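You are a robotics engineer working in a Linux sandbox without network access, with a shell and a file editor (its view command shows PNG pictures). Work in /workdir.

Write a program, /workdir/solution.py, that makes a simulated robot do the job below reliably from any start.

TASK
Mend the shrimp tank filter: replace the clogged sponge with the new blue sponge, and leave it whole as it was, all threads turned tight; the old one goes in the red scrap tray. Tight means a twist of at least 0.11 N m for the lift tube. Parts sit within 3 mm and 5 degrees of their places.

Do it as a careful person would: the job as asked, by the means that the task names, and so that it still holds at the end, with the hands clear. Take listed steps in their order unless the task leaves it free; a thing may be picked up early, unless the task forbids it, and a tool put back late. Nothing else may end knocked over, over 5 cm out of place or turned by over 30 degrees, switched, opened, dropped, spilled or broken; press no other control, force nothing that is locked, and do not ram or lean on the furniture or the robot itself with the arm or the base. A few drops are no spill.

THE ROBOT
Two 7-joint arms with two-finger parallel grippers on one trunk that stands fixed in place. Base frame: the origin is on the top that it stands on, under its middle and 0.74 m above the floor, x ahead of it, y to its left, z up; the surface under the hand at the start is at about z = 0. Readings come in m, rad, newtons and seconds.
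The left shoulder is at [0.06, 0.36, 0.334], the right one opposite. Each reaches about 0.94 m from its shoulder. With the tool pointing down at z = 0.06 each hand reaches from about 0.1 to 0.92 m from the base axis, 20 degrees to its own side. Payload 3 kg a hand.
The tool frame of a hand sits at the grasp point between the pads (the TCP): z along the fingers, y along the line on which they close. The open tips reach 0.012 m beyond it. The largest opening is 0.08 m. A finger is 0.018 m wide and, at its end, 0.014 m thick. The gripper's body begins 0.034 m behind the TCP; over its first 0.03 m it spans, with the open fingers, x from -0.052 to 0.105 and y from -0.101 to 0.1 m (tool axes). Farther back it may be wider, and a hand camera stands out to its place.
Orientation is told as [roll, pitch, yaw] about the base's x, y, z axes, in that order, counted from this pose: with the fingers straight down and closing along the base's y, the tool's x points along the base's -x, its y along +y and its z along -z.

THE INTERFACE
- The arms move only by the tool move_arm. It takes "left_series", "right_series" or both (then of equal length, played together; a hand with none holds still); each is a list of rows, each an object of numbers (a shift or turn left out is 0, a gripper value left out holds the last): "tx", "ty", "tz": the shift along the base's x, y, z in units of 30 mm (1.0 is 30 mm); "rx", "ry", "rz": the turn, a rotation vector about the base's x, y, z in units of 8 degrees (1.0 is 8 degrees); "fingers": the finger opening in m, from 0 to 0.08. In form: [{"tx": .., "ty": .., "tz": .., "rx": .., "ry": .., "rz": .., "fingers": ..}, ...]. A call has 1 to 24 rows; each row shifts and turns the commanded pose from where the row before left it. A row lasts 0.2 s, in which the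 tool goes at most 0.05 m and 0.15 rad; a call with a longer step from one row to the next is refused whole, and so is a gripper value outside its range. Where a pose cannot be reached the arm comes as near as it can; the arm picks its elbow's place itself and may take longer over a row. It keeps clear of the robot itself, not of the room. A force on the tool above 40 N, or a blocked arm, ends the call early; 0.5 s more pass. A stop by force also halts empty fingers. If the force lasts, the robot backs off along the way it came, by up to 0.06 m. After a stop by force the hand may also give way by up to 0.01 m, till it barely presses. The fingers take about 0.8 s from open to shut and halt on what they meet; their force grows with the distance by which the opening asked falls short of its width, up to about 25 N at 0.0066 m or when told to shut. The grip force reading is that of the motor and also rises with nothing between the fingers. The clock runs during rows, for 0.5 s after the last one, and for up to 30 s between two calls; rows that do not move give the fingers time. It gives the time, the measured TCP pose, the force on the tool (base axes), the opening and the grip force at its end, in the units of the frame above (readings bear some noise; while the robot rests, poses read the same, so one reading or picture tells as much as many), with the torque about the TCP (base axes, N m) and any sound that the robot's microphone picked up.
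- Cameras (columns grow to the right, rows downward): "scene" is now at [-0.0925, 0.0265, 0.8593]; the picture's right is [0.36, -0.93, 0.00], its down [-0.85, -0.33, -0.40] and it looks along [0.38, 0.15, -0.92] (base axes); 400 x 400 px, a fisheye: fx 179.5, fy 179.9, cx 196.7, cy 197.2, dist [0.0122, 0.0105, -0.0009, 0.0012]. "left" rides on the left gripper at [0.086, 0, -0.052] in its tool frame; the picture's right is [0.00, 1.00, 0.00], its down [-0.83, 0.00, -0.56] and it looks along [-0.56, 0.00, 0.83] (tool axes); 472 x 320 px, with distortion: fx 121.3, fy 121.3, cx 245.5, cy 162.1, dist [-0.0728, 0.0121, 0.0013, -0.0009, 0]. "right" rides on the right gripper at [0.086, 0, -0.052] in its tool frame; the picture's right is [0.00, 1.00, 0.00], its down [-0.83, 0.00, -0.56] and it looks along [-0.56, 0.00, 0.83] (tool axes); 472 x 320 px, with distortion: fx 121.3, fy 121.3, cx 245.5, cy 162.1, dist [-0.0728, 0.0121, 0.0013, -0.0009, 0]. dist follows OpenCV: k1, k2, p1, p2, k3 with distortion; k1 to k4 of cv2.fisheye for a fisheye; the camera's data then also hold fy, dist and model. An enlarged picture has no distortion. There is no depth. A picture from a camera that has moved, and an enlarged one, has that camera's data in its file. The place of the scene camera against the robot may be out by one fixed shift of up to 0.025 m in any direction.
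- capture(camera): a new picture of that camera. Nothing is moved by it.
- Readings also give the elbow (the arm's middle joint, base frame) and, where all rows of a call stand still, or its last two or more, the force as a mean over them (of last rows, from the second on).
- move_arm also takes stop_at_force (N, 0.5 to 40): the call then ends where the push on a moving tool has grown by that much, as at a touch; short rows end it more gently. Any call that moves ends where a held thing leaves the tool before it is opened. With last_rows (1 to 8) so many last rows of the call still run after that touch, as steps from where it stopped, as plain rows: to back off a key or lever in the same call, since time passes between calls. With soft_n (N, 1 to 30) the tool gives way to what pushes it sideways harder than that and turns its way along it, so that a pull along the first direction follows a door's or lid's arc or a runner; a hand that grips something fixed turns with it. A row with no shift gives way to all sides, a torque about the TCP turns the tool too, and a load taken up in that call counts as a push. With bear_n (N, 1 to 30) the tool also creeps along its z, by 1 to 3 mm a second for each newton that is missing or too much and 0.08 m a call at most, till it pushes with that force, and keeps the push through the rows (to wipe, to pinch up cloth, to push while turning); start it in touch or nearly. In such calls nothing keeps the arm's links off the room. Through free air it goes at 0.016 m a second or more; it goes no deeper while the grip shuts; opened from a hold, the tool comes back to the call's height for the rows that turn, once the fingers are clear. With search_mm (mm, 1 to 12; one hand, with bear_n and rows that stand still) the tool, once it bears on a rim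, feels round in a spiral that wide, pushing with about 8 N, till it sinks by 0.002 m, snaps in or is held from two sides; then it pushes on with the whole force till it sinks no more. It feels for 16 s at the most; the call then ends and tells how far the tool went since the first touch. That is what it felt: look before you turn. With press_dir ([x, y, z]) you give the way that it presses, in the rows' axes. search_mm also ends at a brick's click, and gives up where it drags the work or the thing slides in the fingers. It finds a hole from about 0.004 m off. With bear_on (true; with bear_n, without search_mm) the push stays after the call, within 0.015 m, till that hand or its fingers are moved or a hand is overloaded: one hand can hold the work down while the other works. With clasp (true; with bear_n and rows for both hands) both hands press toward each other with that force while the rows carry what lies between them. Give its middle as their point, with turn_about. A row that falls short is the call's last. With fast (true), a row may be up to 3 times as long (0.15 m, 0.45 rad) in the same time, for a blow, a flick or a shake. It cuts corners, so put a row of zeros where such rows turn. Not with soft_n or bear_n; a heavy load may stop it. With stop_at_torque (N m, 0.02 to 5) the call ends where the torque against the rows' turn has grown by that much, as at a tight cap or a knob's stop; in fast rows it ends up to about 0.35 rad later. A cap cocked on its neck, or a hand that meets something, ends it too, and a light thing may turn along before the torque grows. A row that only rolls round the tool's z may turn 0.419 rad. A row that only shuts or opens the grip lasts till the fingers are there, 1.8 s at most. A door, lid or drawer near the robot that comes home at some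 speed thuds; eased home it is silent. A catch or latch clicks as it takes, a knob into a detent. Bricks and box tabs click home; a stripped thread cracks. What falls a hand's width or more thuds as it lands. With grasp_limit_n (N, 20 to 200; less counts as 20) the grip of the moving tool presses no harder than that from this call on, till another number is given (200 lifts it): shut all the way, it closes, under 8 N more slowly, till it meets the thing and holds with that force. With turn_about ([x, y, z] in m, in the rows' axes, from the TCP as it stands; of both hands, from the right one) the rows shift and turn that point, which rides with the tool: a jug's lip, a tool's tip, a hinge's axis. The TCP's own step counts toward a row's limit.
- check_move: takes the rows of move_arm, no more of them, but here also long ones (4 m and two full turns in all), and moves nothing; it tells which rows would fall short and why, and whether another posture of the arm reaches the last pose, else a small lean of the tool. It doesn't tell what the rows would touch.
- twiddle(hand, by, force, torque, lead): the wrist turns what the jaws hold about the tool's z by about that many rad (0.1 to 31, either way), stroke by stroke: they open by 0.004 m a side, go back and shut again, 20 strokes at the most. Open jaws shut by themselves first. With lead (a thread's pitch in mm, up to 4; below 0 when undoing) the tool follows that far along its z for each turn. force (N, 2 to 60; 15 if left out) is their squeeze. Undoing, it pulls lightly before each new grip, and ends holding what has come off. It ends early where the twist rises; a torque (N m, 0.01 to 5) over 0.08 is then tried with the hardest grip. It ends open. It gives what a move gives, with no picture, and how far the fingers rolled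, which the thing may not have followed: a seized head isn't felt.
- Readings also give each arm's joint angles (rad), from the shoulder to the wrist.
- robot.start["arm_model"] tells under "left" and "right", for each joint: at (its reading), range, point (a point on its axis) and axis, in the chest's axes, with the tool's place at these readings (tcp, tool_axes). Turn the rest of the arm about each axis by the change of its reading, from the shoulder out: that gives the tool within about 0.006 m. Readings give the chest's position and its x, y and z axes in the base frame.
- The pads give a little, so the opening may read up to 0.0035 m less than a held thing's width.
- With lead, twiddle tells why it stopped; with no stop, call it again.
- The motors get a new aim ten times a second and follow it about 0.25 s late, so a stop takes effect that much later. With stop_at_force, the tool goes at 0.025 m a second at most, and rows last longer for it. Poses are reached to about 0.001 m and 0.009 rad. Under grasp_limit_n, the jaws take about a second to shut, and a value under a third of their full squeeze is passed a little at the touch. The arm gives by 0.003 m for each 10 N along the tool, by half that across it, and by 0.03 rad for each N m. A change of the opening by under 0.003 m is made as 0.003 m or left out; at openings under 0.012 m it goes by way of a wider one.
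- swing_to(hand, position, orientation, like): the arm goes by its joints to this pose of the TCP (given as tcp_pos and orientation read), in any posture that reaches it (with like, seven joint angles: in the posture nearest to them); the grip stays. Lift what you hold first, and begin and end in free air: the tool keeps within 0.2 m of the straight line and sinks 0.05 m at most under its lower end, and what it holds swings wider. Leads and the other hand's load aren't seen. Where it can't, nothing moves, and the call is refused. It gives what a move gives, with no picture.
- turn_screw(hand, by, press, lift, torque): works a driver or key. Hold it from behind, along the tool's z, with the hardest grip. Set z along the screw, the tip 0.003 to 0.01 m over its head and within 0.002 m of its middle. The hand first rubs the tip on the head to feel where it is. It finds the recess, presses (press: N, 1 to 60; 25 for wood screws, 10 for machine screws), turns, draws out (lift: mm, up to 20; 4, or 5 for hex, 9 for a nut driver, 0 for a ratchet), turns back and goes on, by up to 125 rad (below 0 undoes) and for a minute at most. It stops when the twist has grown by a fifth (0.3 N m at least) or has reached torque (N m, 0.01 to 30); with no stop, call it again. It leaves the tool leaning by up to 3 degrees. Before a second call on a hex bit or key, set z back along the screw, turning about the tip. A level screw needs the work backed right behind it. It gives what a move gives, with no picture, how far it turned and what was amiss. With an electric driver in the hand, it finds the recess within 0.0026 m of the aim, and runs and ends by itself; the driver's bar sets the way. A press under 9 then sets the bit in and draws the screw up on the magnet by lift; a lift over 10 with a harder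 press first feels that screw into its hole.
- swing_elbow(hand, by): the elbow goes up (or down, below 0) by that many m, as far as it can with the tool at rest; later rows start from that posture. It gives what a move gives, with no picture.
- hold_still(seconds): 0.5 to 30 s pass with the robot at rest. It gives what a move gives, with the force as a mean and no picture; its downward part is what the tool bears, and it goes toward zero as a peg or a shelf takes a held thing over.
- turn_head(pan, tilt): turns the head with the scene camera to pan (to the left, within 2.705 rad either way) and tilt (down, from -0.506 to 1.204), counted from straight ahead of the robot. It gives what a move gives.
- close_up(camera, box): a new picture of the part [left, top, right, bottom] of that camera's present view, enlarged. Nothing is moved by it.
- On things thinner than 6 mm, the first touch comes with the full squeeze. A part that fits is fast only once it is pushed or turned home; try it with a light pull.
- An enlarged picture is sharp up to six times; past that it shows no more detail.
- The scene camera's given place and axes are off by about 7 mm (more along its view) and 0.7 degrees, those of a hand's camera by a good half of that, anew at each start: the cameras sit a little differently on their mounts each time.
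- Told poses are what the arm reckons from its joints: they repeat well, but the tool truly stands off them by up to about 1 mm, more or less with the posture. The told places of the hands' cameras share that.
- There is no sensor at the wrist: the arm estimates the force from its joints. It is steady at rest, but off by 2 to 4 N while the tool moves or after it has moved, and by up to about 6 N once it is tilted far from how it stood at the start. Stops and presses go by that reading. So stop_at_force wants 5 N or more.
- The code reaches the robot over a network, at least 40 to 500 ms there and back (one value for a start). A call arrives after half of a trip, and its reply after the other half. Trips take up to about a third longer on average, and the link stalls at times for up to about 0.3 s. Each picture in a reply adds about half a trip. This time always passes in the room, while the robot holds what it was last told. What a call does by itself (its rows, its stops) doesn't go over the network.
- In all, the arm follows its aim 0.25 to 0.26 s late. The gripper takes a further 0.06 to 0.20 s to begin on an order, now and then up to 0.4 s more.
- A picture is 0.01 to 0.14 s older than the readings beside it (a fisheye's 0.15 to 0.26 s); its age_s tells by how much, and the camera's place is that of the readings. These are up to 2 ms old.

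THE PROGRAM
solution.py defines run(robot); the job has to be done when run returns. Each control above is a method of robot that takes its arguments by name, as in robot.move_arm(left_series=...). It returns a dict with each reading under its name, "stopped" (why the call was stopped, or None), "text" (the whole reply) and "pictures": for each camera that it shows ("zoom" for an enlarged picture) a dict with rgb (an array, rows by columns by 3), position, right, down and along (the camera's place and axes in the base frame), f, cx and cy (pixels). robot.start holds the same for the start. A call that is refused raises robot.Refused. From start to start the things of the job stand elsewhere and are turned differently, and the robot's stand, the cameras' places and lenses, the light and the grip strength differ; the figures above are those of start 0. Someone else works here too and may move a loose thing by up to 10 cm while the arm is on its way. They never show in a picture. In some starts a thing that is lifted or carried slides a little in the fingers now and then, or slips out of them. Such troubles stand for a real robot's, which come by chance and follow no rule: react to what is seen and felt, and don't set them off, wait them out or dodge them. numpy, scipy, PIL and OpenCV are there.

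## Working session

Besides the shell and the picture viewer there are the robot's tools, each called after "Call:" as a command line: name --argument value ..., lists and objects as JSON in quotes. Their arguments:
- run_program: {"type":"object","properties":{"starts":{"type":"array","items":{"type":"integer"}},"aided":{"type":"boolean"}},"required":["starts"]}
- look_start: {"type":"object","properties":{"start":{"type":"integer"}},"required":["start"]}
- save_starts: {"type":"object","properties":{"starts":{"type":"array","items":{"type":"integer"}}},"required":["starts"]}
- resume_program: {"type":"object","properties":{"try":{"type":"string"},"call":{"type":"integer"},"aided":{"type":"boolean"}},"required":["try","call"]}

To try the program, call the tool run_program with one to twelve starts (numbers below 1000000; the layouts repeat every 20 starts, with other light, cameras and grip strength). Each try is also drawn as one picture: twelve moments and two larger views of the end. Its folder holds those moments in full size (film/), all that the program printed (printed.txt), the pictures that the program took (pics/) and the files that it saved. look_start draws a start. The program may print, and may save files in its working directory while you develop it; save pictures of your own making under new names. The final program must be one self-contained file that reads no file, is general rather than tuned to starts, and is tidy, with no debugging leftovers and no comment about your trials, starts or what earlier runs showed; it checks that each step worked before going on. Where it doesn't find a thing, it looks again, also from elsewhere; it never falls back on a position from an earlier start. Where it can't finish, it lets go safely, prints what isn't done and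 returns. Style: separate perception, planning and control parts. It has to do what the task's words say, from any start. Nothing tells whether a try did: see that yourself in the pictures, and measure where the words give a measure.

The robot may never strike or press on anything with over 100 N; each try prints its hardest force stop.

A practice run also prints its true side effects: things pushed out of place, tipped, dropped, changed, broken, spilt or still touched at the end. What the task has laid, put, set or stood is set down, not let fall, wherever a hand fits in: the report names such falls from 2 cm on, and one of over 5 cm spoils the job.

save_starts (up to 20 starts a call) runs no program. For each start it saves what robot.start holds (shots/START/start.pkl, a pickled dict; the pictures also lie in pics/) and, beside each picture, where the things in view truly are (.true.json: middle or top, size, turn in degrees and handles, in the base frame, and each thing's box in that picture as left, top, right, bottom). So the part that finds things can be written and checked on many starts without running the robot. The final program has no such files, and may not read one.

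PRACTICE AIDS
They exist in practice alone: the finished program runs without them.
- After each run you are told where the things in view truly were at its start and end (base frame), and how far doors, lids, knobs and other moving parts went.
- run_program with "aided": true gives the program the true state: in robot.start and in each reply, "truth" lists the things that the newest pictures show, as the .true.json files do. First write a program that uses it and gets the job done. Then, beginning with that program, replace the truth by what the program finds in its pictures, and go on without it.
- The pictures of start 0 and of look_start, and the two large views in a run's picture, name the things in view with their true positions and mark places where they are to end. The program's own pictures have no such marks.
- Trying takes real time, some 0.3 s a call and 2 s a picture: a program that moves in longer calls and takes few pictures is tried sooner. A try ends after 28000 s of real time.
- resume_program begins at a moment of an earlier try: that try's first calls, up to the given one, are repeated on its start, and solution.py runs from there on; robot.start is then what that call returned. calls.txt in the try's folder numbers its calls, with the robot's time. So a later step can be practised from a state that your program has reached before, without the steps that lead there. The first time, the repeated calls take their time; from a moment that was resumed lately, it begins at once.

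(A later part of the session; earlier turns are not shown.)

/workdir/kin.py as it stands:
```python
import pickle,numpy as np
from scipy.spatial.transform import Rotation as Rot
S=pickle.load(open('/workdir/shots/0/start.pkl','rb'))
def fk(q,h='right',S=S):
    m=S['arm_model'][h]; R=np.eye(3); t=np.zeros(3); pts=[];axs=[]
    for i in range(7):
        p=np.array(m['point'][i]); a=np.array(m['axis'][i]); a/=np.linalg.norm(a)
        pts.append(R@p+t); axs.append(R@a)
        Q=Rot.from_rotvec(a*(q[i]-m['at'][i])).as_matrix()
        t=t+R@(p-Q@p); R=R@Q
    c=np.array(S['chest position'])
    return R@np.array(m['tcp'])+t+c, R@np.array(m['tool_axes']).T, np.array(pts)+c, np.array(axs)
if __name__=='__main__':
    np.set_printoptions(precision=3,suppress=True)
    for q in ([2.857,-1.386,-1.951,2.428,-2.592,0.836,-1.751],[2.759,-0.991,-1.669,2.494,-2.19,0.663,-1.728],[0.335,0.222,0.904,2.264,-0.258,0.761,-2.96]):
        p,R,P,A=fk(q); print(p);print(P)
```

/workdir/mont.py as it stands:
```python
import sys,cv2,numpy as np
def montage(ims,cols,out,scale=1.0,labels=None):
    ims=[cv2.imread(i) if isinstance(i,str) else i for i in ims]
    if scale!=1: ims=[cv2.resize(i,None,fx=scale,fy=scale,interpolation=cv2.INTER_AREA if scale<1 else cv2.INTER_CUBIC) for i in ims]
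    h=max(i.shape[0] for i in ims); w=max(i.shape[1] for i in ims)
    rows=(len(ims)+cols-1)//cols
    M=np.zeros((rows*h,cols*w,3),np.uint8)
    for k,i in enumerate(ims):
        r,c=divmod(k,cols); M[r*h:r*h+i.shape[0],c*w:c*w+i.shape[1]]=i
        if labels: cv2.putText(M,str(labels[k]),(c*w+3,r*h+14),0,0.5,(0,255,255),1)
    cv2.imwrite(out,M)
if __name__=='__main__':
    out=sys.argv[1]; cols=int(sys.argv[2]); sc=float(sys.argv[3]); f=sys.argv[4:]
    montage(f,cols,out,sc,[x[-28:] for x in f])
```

Call:
run_program --starts '[0,3,11,13,16,8]' --aided true

```text
start 0: the program ran to its end; ended at 22 s after 72 calls; force stops 0; side effects: none; picture: runs/010_start0/film.png
truly, at the start (base frame, m): sponge filter foot middle [0.201, 0.237, 0.068], turned 25.0 degrees; filter stone basket middle [0.201, 0.237, 0.032], turned 25.0 degrees; blue sponge middle [0.133, 0.1, 0.018], turned 23.0 degrees; white sponge middle [0.201, 0.237, 0.093], turned 25.0 degrees; filter top plate middle [0.201, 0.237, 0.114], turned 25.0 degrees; lift tube middle [0.201, 0.237, 0.157], turned 25.0 degrees; clogged sponge middle [0.201, 0.237, 0.062], turned 25.0 degrees; filter scrap top [0.315, 0.014, 0.004], turned -9.0 degrees; sponge filter leaflet middle [0.329, 0.453, 0.133], turned -43.0 degrees; red scrap tray middle [0.315, 0.014, 0.015], turned -9.0 degrees
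truly, at the end (base frame, m): sponge filter foot middle [0.201, 0.237, 0.068], turned 25.0 degrees; filter stone basket middle [0.201, 0.237, 0.032], turned 25.0 degrees; blue sponge middle [0.133, 0.1, 0.018], turned 23.0 degrees; white sponge middle [0.201, 0.237, 0.093], turned 25.0 degrees; filter top plate middle [0.201, 0.237, 0.114], turned 25.0 degrees; lift tube middle [0.201, 0.237, 0.157], turned 25.0 degrees; clogged sponge middle [0.201, 0.237, 0.062], turned 25.0 degrees; filter scrap top [0.315, 0.014, 0.004], turned -9.0 degrees; red scrap tray middle [0.315, 0.014, 0.015], turned -9.0 degrees
stow [0.289 0.16  0.959] [ 0.   -0.79 -0.72]
4.1 None [0.651, -0.246, 0.03, 0.693, 0.031, 1.906, -0.012] [ 0.72 -0.25  0.    0.7   0.    1.9   0.  ]
s0 t 6.0 p [0.2998, 0.0293, 0.3596] o [0.003, -0.002, -0.786] F [-0.9, -1.8, -1.7] T [0.24, -0.13, -0.04] op 0.0799 0.1 stop None pics []
s1 t 10.1 p [0.2997, 0.0302, 0.3606] o [-0.002, 0.262, 0.789] F [-0.9, -0.9, -0.2] T [0.2, -0.06, 0.22] op 0.0799 0.0 stop None pics []
tube 60+ 80+ 100+ 120+ 140+ 160+ 180+ 200+ 220+ 240+ 260+ 280+ 300+ 320+ 340+ 360+ 380+
white 60+ 80+ 100+ 120+ 140- 160- 180- 200+ 220+ 240+ 260+ 280+ 300+ 320- 340- 360- 380+
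tilt 40+ 60+ 80+ 100+ 120+ 140- 160- 180- 200- 220- 240- 260- 280- 300- 320-
blue 40+ 60+ 80+ 100+ 120+ 140+ 160+ 180+ 200- 220- 240- 260- 280- 300- 320-
clock 21.6 21.282248735427856

start 3: the program ran to its end; ended at 29 s after 72 calls; force stops 0; side effects: none; picture: runs/010_start3/film.png
truly, at the start (base frame, m): sponge filter foot middle [0.347, 0.3, 0.068], turned -76.0 degrees; filter stone basket middle [0.347, 0.3, 0.032], turned -76.0 degrees; blue sponge middle [0.194, 0.241, 0.018], turned -136.0 degrees; white sponge middle [0.347, 0.3, 0.093], turned -76.0 degrees; filter top plate middle [0.347, 0.3, 0.114], turned -76.0 degrees; lift tube middle [0.347, 0.3, 0.157], turned -76.0 degrees; clogged sponge middle [0.347, 0.3, 0.062], turned -76.0 degrees; filter scrap top [0.364, 0.056, 0.004], turned 11.0 degrees; sponge filter leaflet middle [0.441, 0.497, 0.133], turned -45.0 degrees; red scrap tray middle [0.364, 0.056, 0.015], turned 11.0 degrees
truly, at the end (base frame, m): sponge filter foot middle [0.347, 0.3, 0.068], turned -76.0 degrees; filter stone basket middle [0.347, 0.3, 0.032], turned -76.0 degrees; blue sponge middle [0.194, 0.241, 0.018], turned -136.0 degrees; white sponge middle [0.347, 0.3, 0.093], turned -76.0 degrees; filter top plate middle [0.347, 0.3, 0.114], turned -76.0 degrees; lift tube middle [0.347, 0.3, 0.157], turned -76.0 degrees; clogged sponge middle [0.347, 0.3, 0.062], turned -76.0 degrees; filter scrap top [0.364, 0.056, 0.004], turned 11.0 degrees; red scrap tray middle [0.364, 0.056, 0.015], turned 11.0 degrees
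stow [0.357 0.298 0.96 ] [ 0.   -0.79 -0.21]
3.8 None [0.127, -0.26, 0.033, 0.717, 0.04, 1.89, -0.014] [ 0.21 -0.25  0.    0.7   0.    1.9   0.  ]
s0 t 5.9 p [0.2994, 0.0298, 0.3597] o [0.002, 0.0, -0.789] F [-0.1, 0.3, 0.1] T [-0.06, 0.03, 0.07] op 0.0799 0.1 stop None pics []
s1 t 10.3 p [0.2998, 0.0301, 0.3597] o [0.0, 0.265, 0.789] F [-0.4, -1.2, -1.2] T [0.14, -0.09, 0.06] op 0.0799 0.1 stop None pics []
tube 60+ 80+ 100+ 120+ 140+ 160+ 180+ 200+ 220+ 240+ 260+ 280+ 300+ 320+ 340+ 360+ 380+
white 60+ 80+ 100+ 120+ 140+ 160+ 180+ 200+ 220+ 240+ 260+ 280+ 300+ 320+ 340+ 360+ 380+
tilt 40+ 60+ 80+ 100+ 120- 140- 160- 180- 200- 220- 240- 260- 280+ 300+ 320+
blue 40+ 60+ 80+ 100+ 120+ 140- 160- 180- 200- 220- 240- 260- 280- 300- 320-
clock 28.8 23.059305429458618

start 11: the program ran to its end; ended at 36 s after 72 calls; force stops 0; side effects: none; picture: runs/010_start11/film.png
truly, at the start (base frame, m): sponge filter foot middle [0.251, 0.334, 0.068], turned -82.0 degrees; filter stone basket middle [0.251, 0.334, 0.032], turned -82.0 degrees; blue sponge middle [0.413, 0.115, 0.018], turned -44.0 degrees; white sponge middle [0.251, 0.334, 0.093], turned -82.0 degrees; filter top plate middle [0.251, 0.334, 0.114], turned -82.0 degrees; lift tube middle [0.251, 0.334, 0.157], turned -82.0 degrees; clogged sponge middle [0.251, 0.334, 0.062], turned -82.0 degrees; filter scrap top [0.392, -0.063, 0.004], turned 8.0 degrees; sponge filter leaflet middle [0.466, 0.429, 0.133], turned -49.0 degrees; red scrap tray middle [0.392, -0.063, 0.015], turned 8.0 degrees
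truly, at the end (base frame, m): sponge filter foot middle [0.251, 0.334, 0.068], turned -82.0 degrees; filter stone basket middle [0.251, 0.334, 0.032], turned -82.0 degrees; blue sponge middle [0.413, 0.115, 0.018], turned -44.0 degrees; white sponge middle [0.251, 0.334, 0.093], turned -82.0 degrees; filter top plate middle [0.251, 0.334, 0.114], turned -82.0 degrees; lift tube middle [0.251, 0.334, 0.157], turned -82.0 degrees; clogged sponge middle [0.251, 0.334, 0.062], turned -82.0 degrees; filter scrap top [0.392, -0.063, 0.004], turned 8.0 degrees; red scrap tray middle [0.392, -0.063, 0.015], turned 8.0 degrees
stow [0.361 0.319 0.959] [ 0.   -0.79 -0.14]
3.6 None [0.019, -0.244, 0.051, 0.691, 0.054, 1.904, -0.021] [ 0.14 -0.25  0.    0.7   0.    1.9   0.  ]
s0 t 6.1 p [0.3004, 0.0299, 0.3594] o [0.002, -0.005, -0.787] F [0.7, -0.8, -0.4] T [-0.1, 0.03, -0.05] op 0.08 0.1 stop None pics []
s1 t 10.5 p [0.3001, 0.03, 0.3605] o [0.002, 0.257, 0.787] F [-0.4, 0.6, 1.8] T [-0.12, -0.15, 0.11] op 0.08 0.0 stop None pics []
tube 60- 80+ 100+ 120+ 140+ 160+ 180+ 200+ 220+ 240+ 260+ 280+ 300+ 320+ 340+ 360+ 380-
white 60- 80+ 100+ 120+ 140+ 160+ 180- 200- 220+ 240+ 260+ 280+ 300+ 320+ 340+ 360- 380-
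tilt 40+ 60+ 80+ 100+ 120- 140- 160- 180- 200- 220- 240- 260- 280- 300- 320-
blue 40+ 60+ 80+ 100+ 120+ 140+ 160+ 180+ 200+ 220+ 240+ 260+ 280+ 300+ 320+
clock 36.1 37.81014060974121

start 13: the program ran to its end; ended at 30 s after 72 calls; force stops 0; side effects: none; picture: runs/010_start13/film.png
truly, at the start (base frame, m): sponge filter foot middle [0.125, 0.144, 0.068], turned -25.0 degrees; filter stone basket middle [0.125, 0.144, 0.032], turned -25.0 degrees; blue sponge middle [0.179, -0.027, 0.018], turned -87.0 degrees; filter top plate middle [0.125, 0.144, 0.114], turned -25.0 degrees; lift tube middle [0.125, 0.144, 0.157], turned -25.0 degrees; clogged sponge middle [0.125, 0.144, 0.062], turned -25.0 degrees; filter scrap top [0.41, 0.026, 0.004], turned 141.0 degrees; sponge filter leaflet middle [0.404, 0.312, 0.133], turned -46.0 degrees; red scrap tray middle [0.41, 0.026, 0.015], turned 141.0 degrees; water test box middle [0.142, 0.721, 0.05], turned -50.0 degrees
truly, at the end (base frame, m): sponge filter foot middle [0.125, 0.144, 0.068], turned -25.0 degrees; filter stone basket middle [0.125, 0.144, 0.032], turned -25.0 degrees; blue sponge middle [0.179, -0.027, 0.018], turned -87.0 degrees; white sponge middle [0.125, 0.144, 0.093], turned -25.0 degrees; filter top plate middle [0.125, 0.144, 0.114], turned -25.0 degrees; lift tube middle [0.125, 0.144, 0.157], turned -25.0 degrees; clogged sponge middle [0.125, 0.144, 0.062], turned -25.0 degrees; filter scrap top [0.41, 0.026, 0.004], turned 141.0 degrees; red scrap tray middle [0.41, 0.026, 0.015], turned 141.0 degrees; sponge filter leaflet middle [0.404, 0.312, 0.133], turned -46.0 degrees
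stow [0.148 0.069 0.959] [-0.   -0.79 -1.28]
4.3 None [1.18, -0.248, 0.04, 0.696, 0.054, 1.904, -0.016] [ 1.28 -0.25  0.    0.7   0.    1.9   0.  ]
s0 t 6.5 p [0.3004, 0.0305, 0.3595] o [-0.002, 0.0, -0.787] F [-2.5, 0.2, 0.1] T [0.27, -0.26, 0.21] op 0.08 0.1 stop None pics []
s1 t 10.9 p [0.2994, 0.0305, 0.3607] o [0.0, 0.258, 0.786] F [-0.2, -0.6, -2.5] T [0.4, 0.17, -0.09] op 0.08 0.0 stop None pics []
tube 60+ 80+ 100+ 120+ 140+ 160+ 180+ 200+ 220+ 240+ 260+ 280+ 300+ 320+ 340+ 360+ 380+
white 60+ 80+ 100+ 120+ 140+ 160+ 180+ 200+ 220+ 240+ 260+ 280+ 300+ 320+ 340+ 360+ 380+
tilt 40+ 60+ 80+ 100+ 120+ 140- 160- 180- 200- 220- 240- 260- 280- 300+ 320-
blue 40+ 60+ 80+ 100+ 120+ 140+ 160+ 180+ 200+ 220+ 240+ 260+ 280- 300+ 320+
clock 30.2 20.795658588409424

start 16: the program ran to its end; ended at 44 s after 72 calls; force stops 1, the hardest at 40 N; side effects: none; picture: runs/010_start16/film.png
truly, at the start (base frame, m): sponge filter foot middle [0.196, 0.266, 0.068], turned -75.0 degrees; filter stone basket middle [0.196, 0.266, 0.032], turned -75.0 degrees; blue sponge middle [0.258, 0.12, 0.018], turned 140.0 degrees; white sponge middle [0.196, 0.266, 0.093], turned -75.0 degrees; filter top plate middle [0.196, 0.266, 0.114], turned -75.0 degrees; lift tube middle [0.196, 0.266, 0.157], turned -75.0 degrees; clogged sponge middle [0.196, 0.266, 0.062], turned -75.0 degrees; filter scrap top [0.435, 0.015, 0.004], turned -28.0 degrees; sponge filter leaflet middle [0.371, 0.442, 0.133], turned -50.0 degrees; red scrap tray middle [0.435, 0.015, 0.015], turned -28.0 degrees
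truly, at the end (base frame, m): sponge filter foot middle [0.196, 0.266, 0.068], turned -75.0 degrees; filter stone basket middle [0.196, 0.266, 0.032], turned -75.0 degrees; blue sponge middle [0.258, 0.12, 0.018], turned 140.0 degrees; white sponge middle [0.196, 0.266, 0.093], turned -75.0 degrees; filter top plate middle [0.196, 0.266, 0.114], turned -75.0 degrees; lift tube middle [0.196, 0.266, 0.157], turned -75.0 degrees; clogged sponge middle [0.196, 0.266, 0.062], turned -75.0 degrees; filter scrap top [0.435, 0.015, 0.004], turned -28.0 degrees; sponge filter leaflet middle [0.371, 0.442, 0.133], turned -50.0 degrees; red scrap tray middle [0.435, 0.015, 0.015], turned -28.0 degrees
stow [0.31  0.187 0.96 ] [ 0.   -0.79 -0.61]
1.4 stopped (left hand): the force on the tool passed its limit at 40 N (the readings are from after the stop); the commanded pose is now the measured one [-0.38, -0.518, -0.038, 2.384, -0.014, 1.246, -0.428] [ 0.6  -0.25  0.    0.7   0.    1.9   0.  ]
s0 t 3.6 p [0.2997, 0.03, 0.3594] o [0.002, -0.005, -0.789] F [0.0, -1.5, -1.1] T [0.29, -0.13, -0.1] op 0.0799 0.0 stop None pics []
s1 t 8.3 p [0.3002, 0.0298, 0.3604] o [-0.001, 0.257, 0.787] F [-1.5, -2.5, -0.2] T [0.08, -0.12, 0.02] op 0.0799 0.1 stop None pics []
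tube 60- 80- 100- 120- 140- 160- 180- 200- 220- 240- 260- 280- 300- 320- 340- 360- 380-
white 60- 80- 100- 120- 140- 160- 180- 200- 220- 240- 260- 280- 300- 320- 340- 360- 380-
tilt 40+ 60+ 80+ 100+ 120+ 140- 160- 180- 200- 220- 240- 260- 280- 300- 320-
blue 40+ 60+ 80+ 100+ 120+ 140+ 160+ 180+ 200+ 220+ 240- 260- 280+ 300+ 320+
clock 44.1 46.23546767234802

start 8: the program ran to its end; ended at 16 s after 72 calls; force stops 0; side effects: none; picture: runs/010_start8/film.png
truly, at the start (base frame, m): sponge filter foot middle [0.219, 0.206, 0.068], turned 11.0 degrees; filter stone basket middle [0.219, 0.206, 0.032], turned 11.0 degrees; blue sponge middle [0.467, 0.112, 0.018], turned -144.0 degrees; white sponge middle [0.219, 0.206, 0.093], turned 11.0 degrees; filter top plate middle [0.219, 0.206, 0.114], turned 11.0 degrees; lift tube middle [0.219, 0.206, 0.157], turned 11.0 degrees; clogged sponge middle [0.219, 0.206, 0.062], turned 11.0 degrees; filter scrap top [0.616, 0.135, 0.004], turned -40.0 degrees; sponge filter leaflet middle [0.405, 0.493, 0.133], turned -50.0 degrees; red scrap tray middle [0.616, 0.135, 0.015], turned -40.0 degrees
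truly, at the end (base frame, m): sponge filter foot middle [0.219, 0.206, 0.068], turned 11.0 degrees; filter stone basket middle [0.219, 0.206, 0.032], turned 11.0 degrees; blue sponge middle [0.467, 0.112, 0.018], turned -144.0 degrees; white sponge middle [0.219, 0.206, 0.093], turned 11.0 degrees; filter top plate middle [0.219, 0.206, 0.114], turned 11.0 degrees; lift tube middle [0.219, 0.206, 0.157], turned 11.0 degrees; clogged sponge middle [0.219, 0.206, 0.062], turned 11.0 degrees; filter scrap top [0.616, 0.135, 0.004], turned -40.0 degrees
stow [0.278 0.149 0.959] [-0.   -0.79 -0.77]
3.7 None [0.754, -0.257, 0.007, 0.712, 0.007, 1.894, -0.002] [ 0.77 -0.25  0.    0.7   0.    1.9   0.  ]
s0 t 5.8 p [0.2998, 0.0303, 0.3598] o [-0.002, -0.002, -0.789] F [0.9, -0.4, 1.1] T [0.13, 0.07, -0.17] op 0.08 0.1 stop None pics []
s1 t 9.8 p [0.2998, 0.0296, 0.3603] o [-0.003, 0.257, 0.789] F [-0.8, -0.5, 0.3] T [0.16, 0.1, -0.06] op 0.08 0.2 stop None pics []
tube 60+ 80+ 100+ 120+ 140+ 160+ 180+ 200+ 220+ 240+ 260+ 280+ 300+ 320+ 340+ 360+ 380+
white 60+ 80+ 100+ 120+ 140+ 160+ 180+ 200+ 220+ 240+ 260+ 280+ 300+ 320+ 340+ 360+ 380+
tilt 40+ 60+ 80+ 100+ 120+ 140+ 160+ 180- 200- 220- 240- 260- 280- 300- 320+
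blue 40+ 60+ 80+ 100+ 120+ 140+ 160+ 180+ 200+ 220+ 240+ 260+ 280+ 300+ 320+
clock 15.7 11.280432939529419
```

```bash
cd /workdir && python3 - <<'E'
from kin import *
import pickle
S=pickle.load(open('shots/16/start.pkl','rb'))
np.set_printoptions(precision=3,suppress=True)
print(S['left_tcp_pos'],S['left_joint angles'],S['left_orientation'])
p,R,P,A=fk([-0.38, -0.518, -0.038, 2.384, -0.014, 1.246, -0.428],'left',S); print(p,R, p[:2].sum()/2**.5)
for s in range(20):
    S=pickle.load(open(f'shots/{s}/start.pkl','rb')); print(s,np.round(sum(S['left_tcp_pos'][:2])/2**.5,3),S['left_joint angles'],np.round(sum(S['right_tcp_pos'][:2])/2**.5,3))
E
ls runs/010_start16/pics; python3 mont.py v/a.png 4 0.9 $(for s in 0 3 11 13 16 8; do ls runs/010_start$s/pics/*right.png | tail -1; ls runs/010_start$s/pics/*zoom.png; done)
```

```text
[0.4085, 0.5334, 0.3867] [-0.4, -0.527, -0.052, 2.45, -0.03, 1.22, -0.438] [0.0, 0.002, -0.002]
[0.426 0.524 0.412] [[-0.999  0.019  0.029]
 [ 0.019  1.     0.007]
 [-0.029  0.007 -1.   ]] 0.6716433605080504
0 0.555 [-0.262, -0.852, -0.024, 2.77, -0.021, 1.223, -0.269] 0.397
1 0.67 [-0.164, -0.354, -0.035, 2.246, -0.012, 1.248, -0.19] 0.401
2 0.549 [0.0, -0.431, 0.112, 2.498, 0.054, 1.073, 0.077] 0.352
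3 0.677 [-0.4, -0.398, 0.017, 2.508, 0.005, 1.033, -0.387] 0.427
4 0.689 [-0.157, -0.222, 0.005, 2.182, 0.0, 1.182, -0.155] 0.348
5 0.548 [-0.248, -0.913, -0.056, 2.62, -0.045, 1.435, -0.276] 0.392
6 0.594 [-0.361, -0.759, -0.017, 2.581, -0.012, 1.318, -0.372] 0.452
7 0.67 [-0.171, -0.29, -0.019, 2.386, -0.007, 1.045, -0.188] 0.38
8 0.611 [-0.342, -0.716, -0.063, 2.492, -0.042, 1.365, -0.38] 0.362
9 0.564 [-0.234, -0.817, -0.028, 2.651, -0.016, 1.306, -0.246] 0.386
10 0.587 [-0.072, -0.489, 0.016, 2.562, 0.009, 1.068, -0.063] 0.311
11 0.662 [-0.283, -0.447, -0.016, 2.409, -0.007, 1.18, -0.293] 0.464
12 0.605 [-0.436, -0.749, -0.063, 2.704, -0.045, 1.187, -0.464] 0.396
13 0.558 [-0.026, -0.84, -0.243, 2.813, -0.197, 1.159, -0.112] 0.441
14 0.617 [-0.4, -0.695, -0.021, 2.499, -0.014, 1.339, -0.414] 0.394
15 0.626 [-0.436, -0.654, -0.019, 2.611, -0.014, 1.187, -0.452] 0.444
16 0.666 [-0.4, -0.527, -0.052, 2.45, -0.03, 1.22, -0.438] 0.349
17 0.612 [-0.284, -0.646, -0.012, 2.471, -0.007, 1.316, -0.291] 0.383
18 0.581 [-0.206, -0.759, -0.059, 2.52, -0.042, 1.379, -0.241] 0.429
19 0.529 [-0.023, -0.822, -0.038, 2.557, -0.03, 1.407, -0.047] 0.369
000_left.json
000_left.png
000_right.json
000_right.png
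000_scene.json
000_scene.png
006_right.json
006_right.png
007_zoom.json
007_zoom.png
008_scene.json
008_scene.png
```

View /workdir/v/a.png

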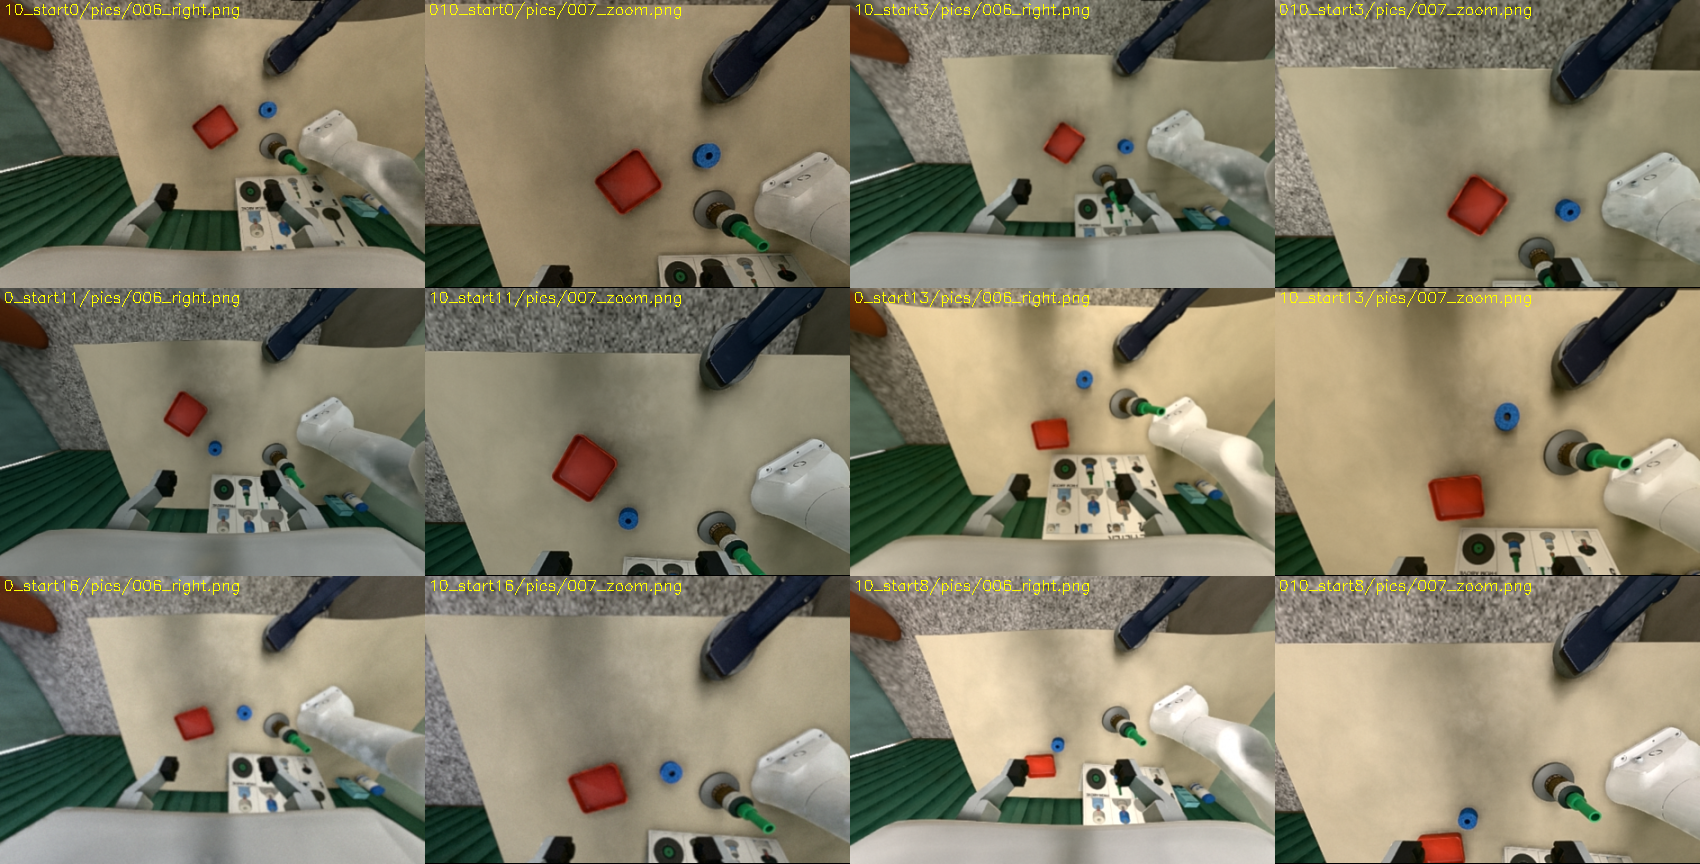

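View /workdir/runs/010_start16/film.png

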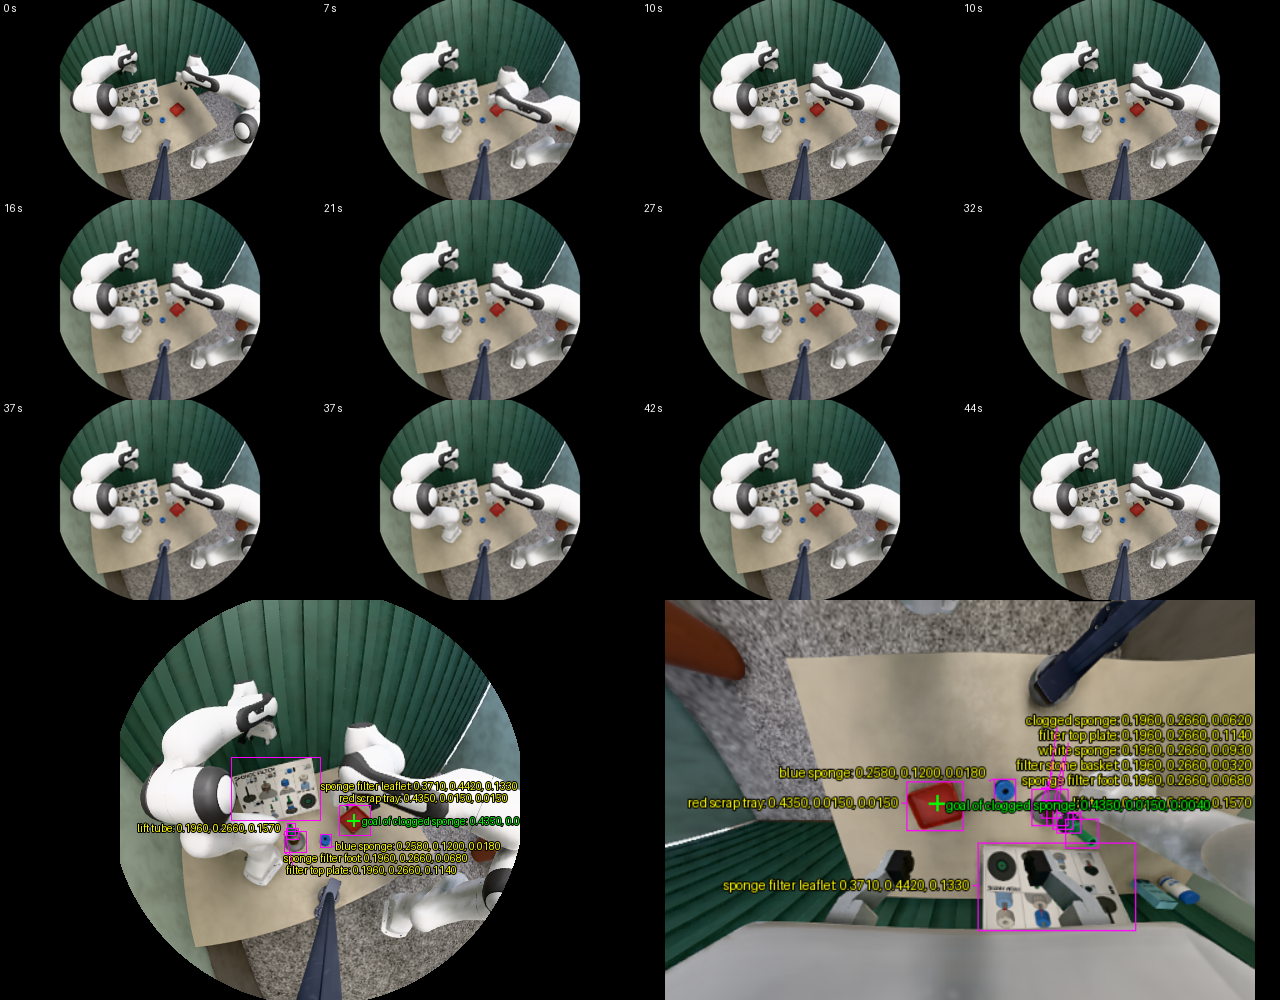

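```bash
cd /workdir && ls runs/007_start2 && cut -c1-210 runs/007_start2/printed.txt | head -70; sed -n 1,30p runs/007_start2/calls.txt | cut -c1-260
```

```text
calls.txt
film
film.png
pics
printed.txt
solution.py
above t 4.3 p [0.2338, 0.1418, 0.2506] o [-0.002, 0.0, 1.241] F [0.9, -1.1, 0.0] T [0.07, 0.03, 0.17] op 0.0799 0.0 stop None pics []
down t 6.1 p [0.2345, 0.1416, 0.1714] o [-0.002, 0.002, 1.239] F [0.8, 0.4, 0.5] T [0.04, 0.27, -0.02] op 0.0799 0.1 stop None pics []
  shut t 7.5 p [0.2344, 0.1414, 0.1711] o [-0.002, 0.002, 1.237] F [0.0, -0.4, 0.8] T [0.08, 0.25, 0.01] op 0.0207 31.3 stop None pics []
  press t 8.7 p [0.2345, 0.1415, 0.1711] o [-0.002, 0.002, 1.237] F [-0.9, -3.3, 8.2] T [0.03, 0.3, 0.0] op 0.0207 31.4 stop None pics []
undo t 14.9 p [0.2348, 0.1427, 0.1725] o [-0.002, 0.005, -1.909] F [0.5, 1.6, 3.2] T [-0.12, 0.09, 0.07] op 0.0207 31.1 stop None pics []

  ease t 16.1 p [0.2345, 0.1419, 0.1728] o [-0.002, 0.008, -1.908] F [1.1, 1.5, -2.8] T [0.04, 0.12, 0.04] op 0.0207 30.9 stop None pics []
      foot [0.234, 0.141, 0.068] -55.0 0 tube [0.234, 0.141, 0.159] 125.0 0
  open t 17.2 p [0.2345, 0.1417, 0.1738] o [0.003, 0.002, -1.899] F [0.6, 0.2, 0.5] T [-0.12, 0.15, 0.03] op 0.0398 0.0 stop None pics []
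  back t 19.4 p [0.235, 0.1412, 0.1734] o [0.002, 0.0, 1.229] F [0.2, -0.7, 0.8] T [0.0, 0.09, -0.06] op 0.0398 0.0 stop None pics []
  shut t 20.6 p [0.2347, 0.1413, 0.1734] o [0.002, 0.0, 1.241] F [-1.3, -0.7, 0.3] T [-0.06, -0.07, -0.11] op 0.0207 30.8 stop None pics []
  press t 21.9 p [0.2347, 0.1414, 0.1734] o [0.002, 0.0, 1.241] F [-1.9, -2.5, 5.4] T [-0.09, -0.03, -0.12] op 0.0207 30.7 stop None pics []
undo t 28.1 p [0.2351, 0.1416, 0.1748] o [0.0, 0.002, -1.903] F [0.4, -2.8, 5.7] T [0.04, 0.25, 0.23] op 0.0207 31.3 stop None pics []

  ease t 29.2 p [0.2345, 0.1411, 0.1749] o [0.0, 0.002, -1.903] F [1.5, 0.3, -5.8] T [-0.03, 0.29, 0.18] op 0.0207 30.4 stop None pics []
      foot [0.234, 0.14, 0.068] -55.0 0 tube [0.234, 0.14, 0.16] -55.0 0
  open t 31.4 p [0.2347, 0.1412, 0.1747] o [0.0, 0.002, -1.903] F [2.0, 0.0, -0.2] T [0.02, 0.34, 0.17] op 0.0398 0.0 stop None pics []
  back t 33.6 p [0.2347, 0.1414, 0.1768] o [0.002, -0.003, 1.236] F [0.3, 0.3, -0.2] T [-0.03, 0.07, 0.05] op 0.0398 0.0 stop None pics []
  shut t 34.8 p [0.2347, 0.1414, 0.1768] o [0.002, -0.003, 1.241] F [0.5, 0.7, -0.7] T [-0.06, 0.06, 0.02] op 0.0207 31.1 stop None pics []
  press t 36.0 p [0.2347, 0.1415, 0.1768] o [0.002, -0.002, 1.241] F [-0.5, -1.9, 6.6] T [-0.13, 0.13, 0.02] op 0.0207 30.2 stop None pics []
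undo t 42.2 p [0.2347, 0.1408, 0.1783] o [-0.002, 0.0, -1.9] F [-0.3, -3.4, 5.8] T [-0.1, 0.09, -0.09] op 0.0207 31.5 stop None pics []

  ease t 43.5 p [0.2345, 0.1415, 0.1795] o [-0.004, 0.002, -1.901] F [1.0, -0.5, -5.6] T [0.0, 0.17, -0.13] op 0.0207 30.6 stop None pics []
      foot [0.234, 0.142, 0.069] -55.0 0 tube [0.234, 0.141, 0.163] 126.0 0
  open t 45.0 p [0.2345, 0.1417, 0.1795] o [-0.002, 0.003, -1.901] F [1.1, -0.3, -2.1] T [-0.08, 0.17, -0.14] op 0.0398 0.0 stop None pics []
  back t 47.2 p [0.2346, 0.1411, 0.1813] o [-0.002, 0.0, 1.236] F [0.5, -0.1, 0.3] T [-0.01, 0.01, 0.18] op 0.0398 0.1 stop None pics []
  shut t 48.6 p [0.2342, 0.1413, 0.1812] o [-0.002, 0.0, 1.241] F [-0.3, 0.9, -0.5] T [-0.1, -0.03, 0.17] op 0.0207 31.6 stop None pics []
  press t 49.8 p [0.2342, 0.1414, 0.1812] o [-0.002, 0.002, 1.239] F [-1.3, -1.9, 6.7] T [-0.19, 0.04, 0.16] op 0.0207 31.3 stop None pics []
undo t 56.0 p [0.2348, 0.1429, 0.1825] o [-0.004, 0.003, -1.902] F [-1.2, -0.6, 5.3] T [0.0, 0.0, -0.01] op 0.0207 30.5 stop None pics []

  ease t 57.2 p [0.2348, 0.1415, 0.184] o [-0.002, 0.002, -1.904] F [0.5, -0.2, -5.8] T [0.0, 0.06, -0.04] op 0.0207 31.3 stop None pics []
      foot [0.235, 0.14, 0.069] -55.0 0 tube [0.235, 0.14, 0.164] -54.0 0
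  open t 59.0 p [0.2349, 0.1415, 0.184] o [-0.002, 0.002, -1.904] F [1.0, -0.3, 0.0] T [-0.03, 0.16, -0.02] op 0.0398 0.0 stop None pics []
  back t 61.2 p [0.2347, 0.1415, 0.186] o [0.0, -0.002, 1.234] F [0.2, 0.0, -0.2] T [-0.08, 0.07, 0.17] op 0.0398 0.0 stop None pics []
  shut t 62.4 p [0.2348, 0.1415, 0.1861] o [0.0, -0.002, 1.244] F [0.8, 0.0, -0.4] T [-0.07, 0.02, 0.11] op 0.0207 31.8 stop None pics []
  press t 63.6 p [0.2349, 0.1416, 0.1861] o [0.0, -0.002, 1.244] F [-0.6, -2.9, 7.3] T [-0.16, 0.1, 0.1] op 0.0207 31.0 stop None pics []
undo t 69.8 p [0.2355, 0.1414, 0.1875] o [0.0, -0.002, -1.899] F [1.2, -2.8, 4.7] T [-0.17, 0.13, -0.01] op 0.0207 30.6 stop None pics []

  ease t 71.0 p [0.2343, 0.1409, 0.1898] o [0.002, -0.002, -1.899] F [-0.2, 0.9, -5.7] T [-0.22, 0.0, 0.02] op 0.0207 31.0 stop None pics []
      foot [0.235, 0.141, 0.07] -53.0 0 tube [0.234, 0.141, 0.167] 126.0 0
  open t 72.6 p [0.2343, 0.1409, 0.1902] o [0.002, 0.0, -1.899] F [-0.2, 0.3, 0.5] T [-0.16, 0.0, 0.04] op 0.0398 0.1 stop None pics []
  back t 74.8 p [0.2347, 0.1414, 0.1914] o [0.002, 0.0, 1.239] F [0.6, -0.4, -0.6] T [-0.11, 0.07, 0.06] op 0.0398 0.1 stop None pics []
  shut t 76.0 p [0.2348, 0.1415, 0.1914] o [0.002, -0.002, 1.243] F [0.8, -0.5, -0.3] T [-0.09, 0.07, 0.0] op 0.0207 30.7 stop None pics []
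  press t 77.2 p [0.2348, 0.1416, 0.1914] o [0.002, 0.0, 1.243] F [0.6, -1.5, 3.7] T [-0.1, 0.04, 0.0] op 0.0207 30.8 stop None pics []
undo t 83.4 p [0.2347, 0.1411, 0.1928] o [0.002, 0.0, -1.9] F [0.5, -1.9, 6.3] T [-0.07, 0.31, -0.06] op 0.0207 30.6 stop None pics []

  ease t 84.6 p [0.2341, 0.1415, 0.196] o [0.002, 0.0, -1.9] F [0.1, -0.4, -7.5] T [0.08, 0.16, -0.1] op 0.0206 31.1 stop None pics []
      foot [0.234, 0.141, 0.071] -53.0 0 tube [0.234, 0.141, 0.169] -54.0 0
  open t 86.4 p [0.2341, 0.1413, 0.1962] o [0.002, 0.0, -1.9] F [0.1, -1.2, -0.1] T [0.14, 0.21, -0.06] op 0.0396 0.0 stop None pics []
  back t 88.6 p [0.2346, 0.1415, 0.1981] o [-0.002, -0.002, 1.241] F [0.1, 0.1, -0.8] T [-0.29, 0.14, 0.08] op 0.0396 0.0 stop None pics []
  shut t 89.8 p [0.2346, 0.1415, 0.198] o [-0.002, -0.002, 1.244] F [0.5, -0.4, -1.2] T [-0.23, 0.17, 0.08] op 0.0202 30.4 stop None pics []
  press t 91.0 p [0.2347, 0.1417, 0.198] o [-0.002, 0.0, 1.246] F [-0.7, -3.4, 6.9] T [-0.37, 0.24, 0.06] op 0.0202 30.8 stop None pics []
undo t 97.2 p [0.2344, 0.1412, 0.1981] o [0.0, -0.003, -1.894] F [0.1, -1.4, 3.1] T [-0.23, 0.09, 0.07] op 0.0202 31.5 stop None pics []

  ease t 98.4 p [0.2345, 0.1418, 0.204] o [0.002, -0.003, -1.896] F [0.3, 0.2, -0.4] T [-0.06, 0.04, 0.06] op 0.0202 31.7 stop None pics []
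      foot [0.234, 0.141, 0.068] -53.0 0 tube [0.235, 0.142, 0.172] 127.0 0
  open t 99.6 p [0.2344, 0.1418, 0.2039] o [0.002, -0.003, -1.896] F [0.3, 0.2, -0.2] T [-0.06, 0.03, 0.06] op 0.04 0.1 stop None pics []
  back t 101.8 p [0.2345, 0.1415, 0.2044] o [0.002, 0.0, 1.238] F [-0.5, 0.4, 0.3] T [-0.16, 0.11, 0.01] op 0.04 0.2 stop None pics []
  shut t 103.0 p [0.2344, 0.1416, 0.2044] o [0.002, -0.002, 1.251] F [0.2, 0.4, -0.2] T [-0.13, 0.19, 0.0] op 0.0199 31.4 stop None pics []
  press t 104.2 p [0.2345, 0.1418, 0.2044] o [0.002, -0.002, 1.251] F [-0.6, -2.3, 7.1] T [-0.18, 0.23, 0.0] op 0.0199 30.9 stop None pics []
undo t 110.4 p [0.2345, 0.1417, 0.2034] o [-0.003, 0.0, -1.897] F [0.4, -0.2, -0.3] T [-0.03, 0.1, -0.15] op 0.0199 31.0 stop None pics []

  ease t 111.6 p [0.2344, 0.1413, 0.21] o [-0.003, 0.0, -1.897] F [-0.3, 1.0, -0.4] T [-0.16, 0.05, -0.15] op 0.0199 30.5 stop None pics []
      foot [0.235, 0.141, 0.068] 91.0 0 tube [0.234, 0.141, 0.173] -87.0 0
  open t 112.7 p [0.2344, 0.1414, 0.21] o [-0.003, 0.0, -1.888] F [0.0, 0.0, 0.1] T [-0.1, 0.09, -0.13] op 0.0399 0.0 stop None pics []
  back t 114.9 p [0.2346, 0.1413, 0.2103] o [0.0, 0.002, 1.244] F [0.7, 0.9, -0.7] T [-0.27, 0.1, 0.01] op 0.0399 0.1 stop None pics []
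  shut t 116.1 p [0.2346, 0.1413, 0.2102] o [0.0, 0.002, 1.248] F [0.4, 1.2, -0.6] T [-0.21, 0.07, -0.04] op 0.0193 31.0 stop None pics []
  press t 117.3 p [0.2346, 0.1415, 0.2102] o [0.0, 0.002, 1.248] F [-0.9, -1.7, 6.8] T [-0.19, 0.1, -0.02] op 0.0193 30.9 stop None pics []
undo t 125.1 p [0.2344, 0.1417, 0.2093] o [0.0, 0.003, -1.89] F [-1.0, 0.1, -0.4] T [-0.17, -0.01, 0.07] op 0.0196 31.2 stop None pics []

1 4.3 s move_arm
2 6.1 s move_arm
3 7.5 s move_arm
4 8.7 s move_arm
5 14.1 s move_arm
6 14.9 s move_arm
7 16.1 s move_arm
8 16.2 s capture
9 17.2 s move_arm
10 19.4 s move_arm
11 20.6 s move_arm
12 21.9 s move_arm
13 27.2 s move_arm
14 28.1 s move_arm
15 29.2 s move_arm
16 29.3 s capture
17 31.4 s move_arm
18 33.6 s move_arm
19 34.8 s move_arm
20 36.0 s move_arm
21 41.4 s move_arm
22 42.2 s move_arm
23 43.5 s move_arm
24 43.5 s capture
25 45.0 s move_arm
26 47.2 s move_arm
27 48.6 s move_arm
28 49.8 s move_arm
29 55.2 s move_arm
30 56.0 s move_arm
```

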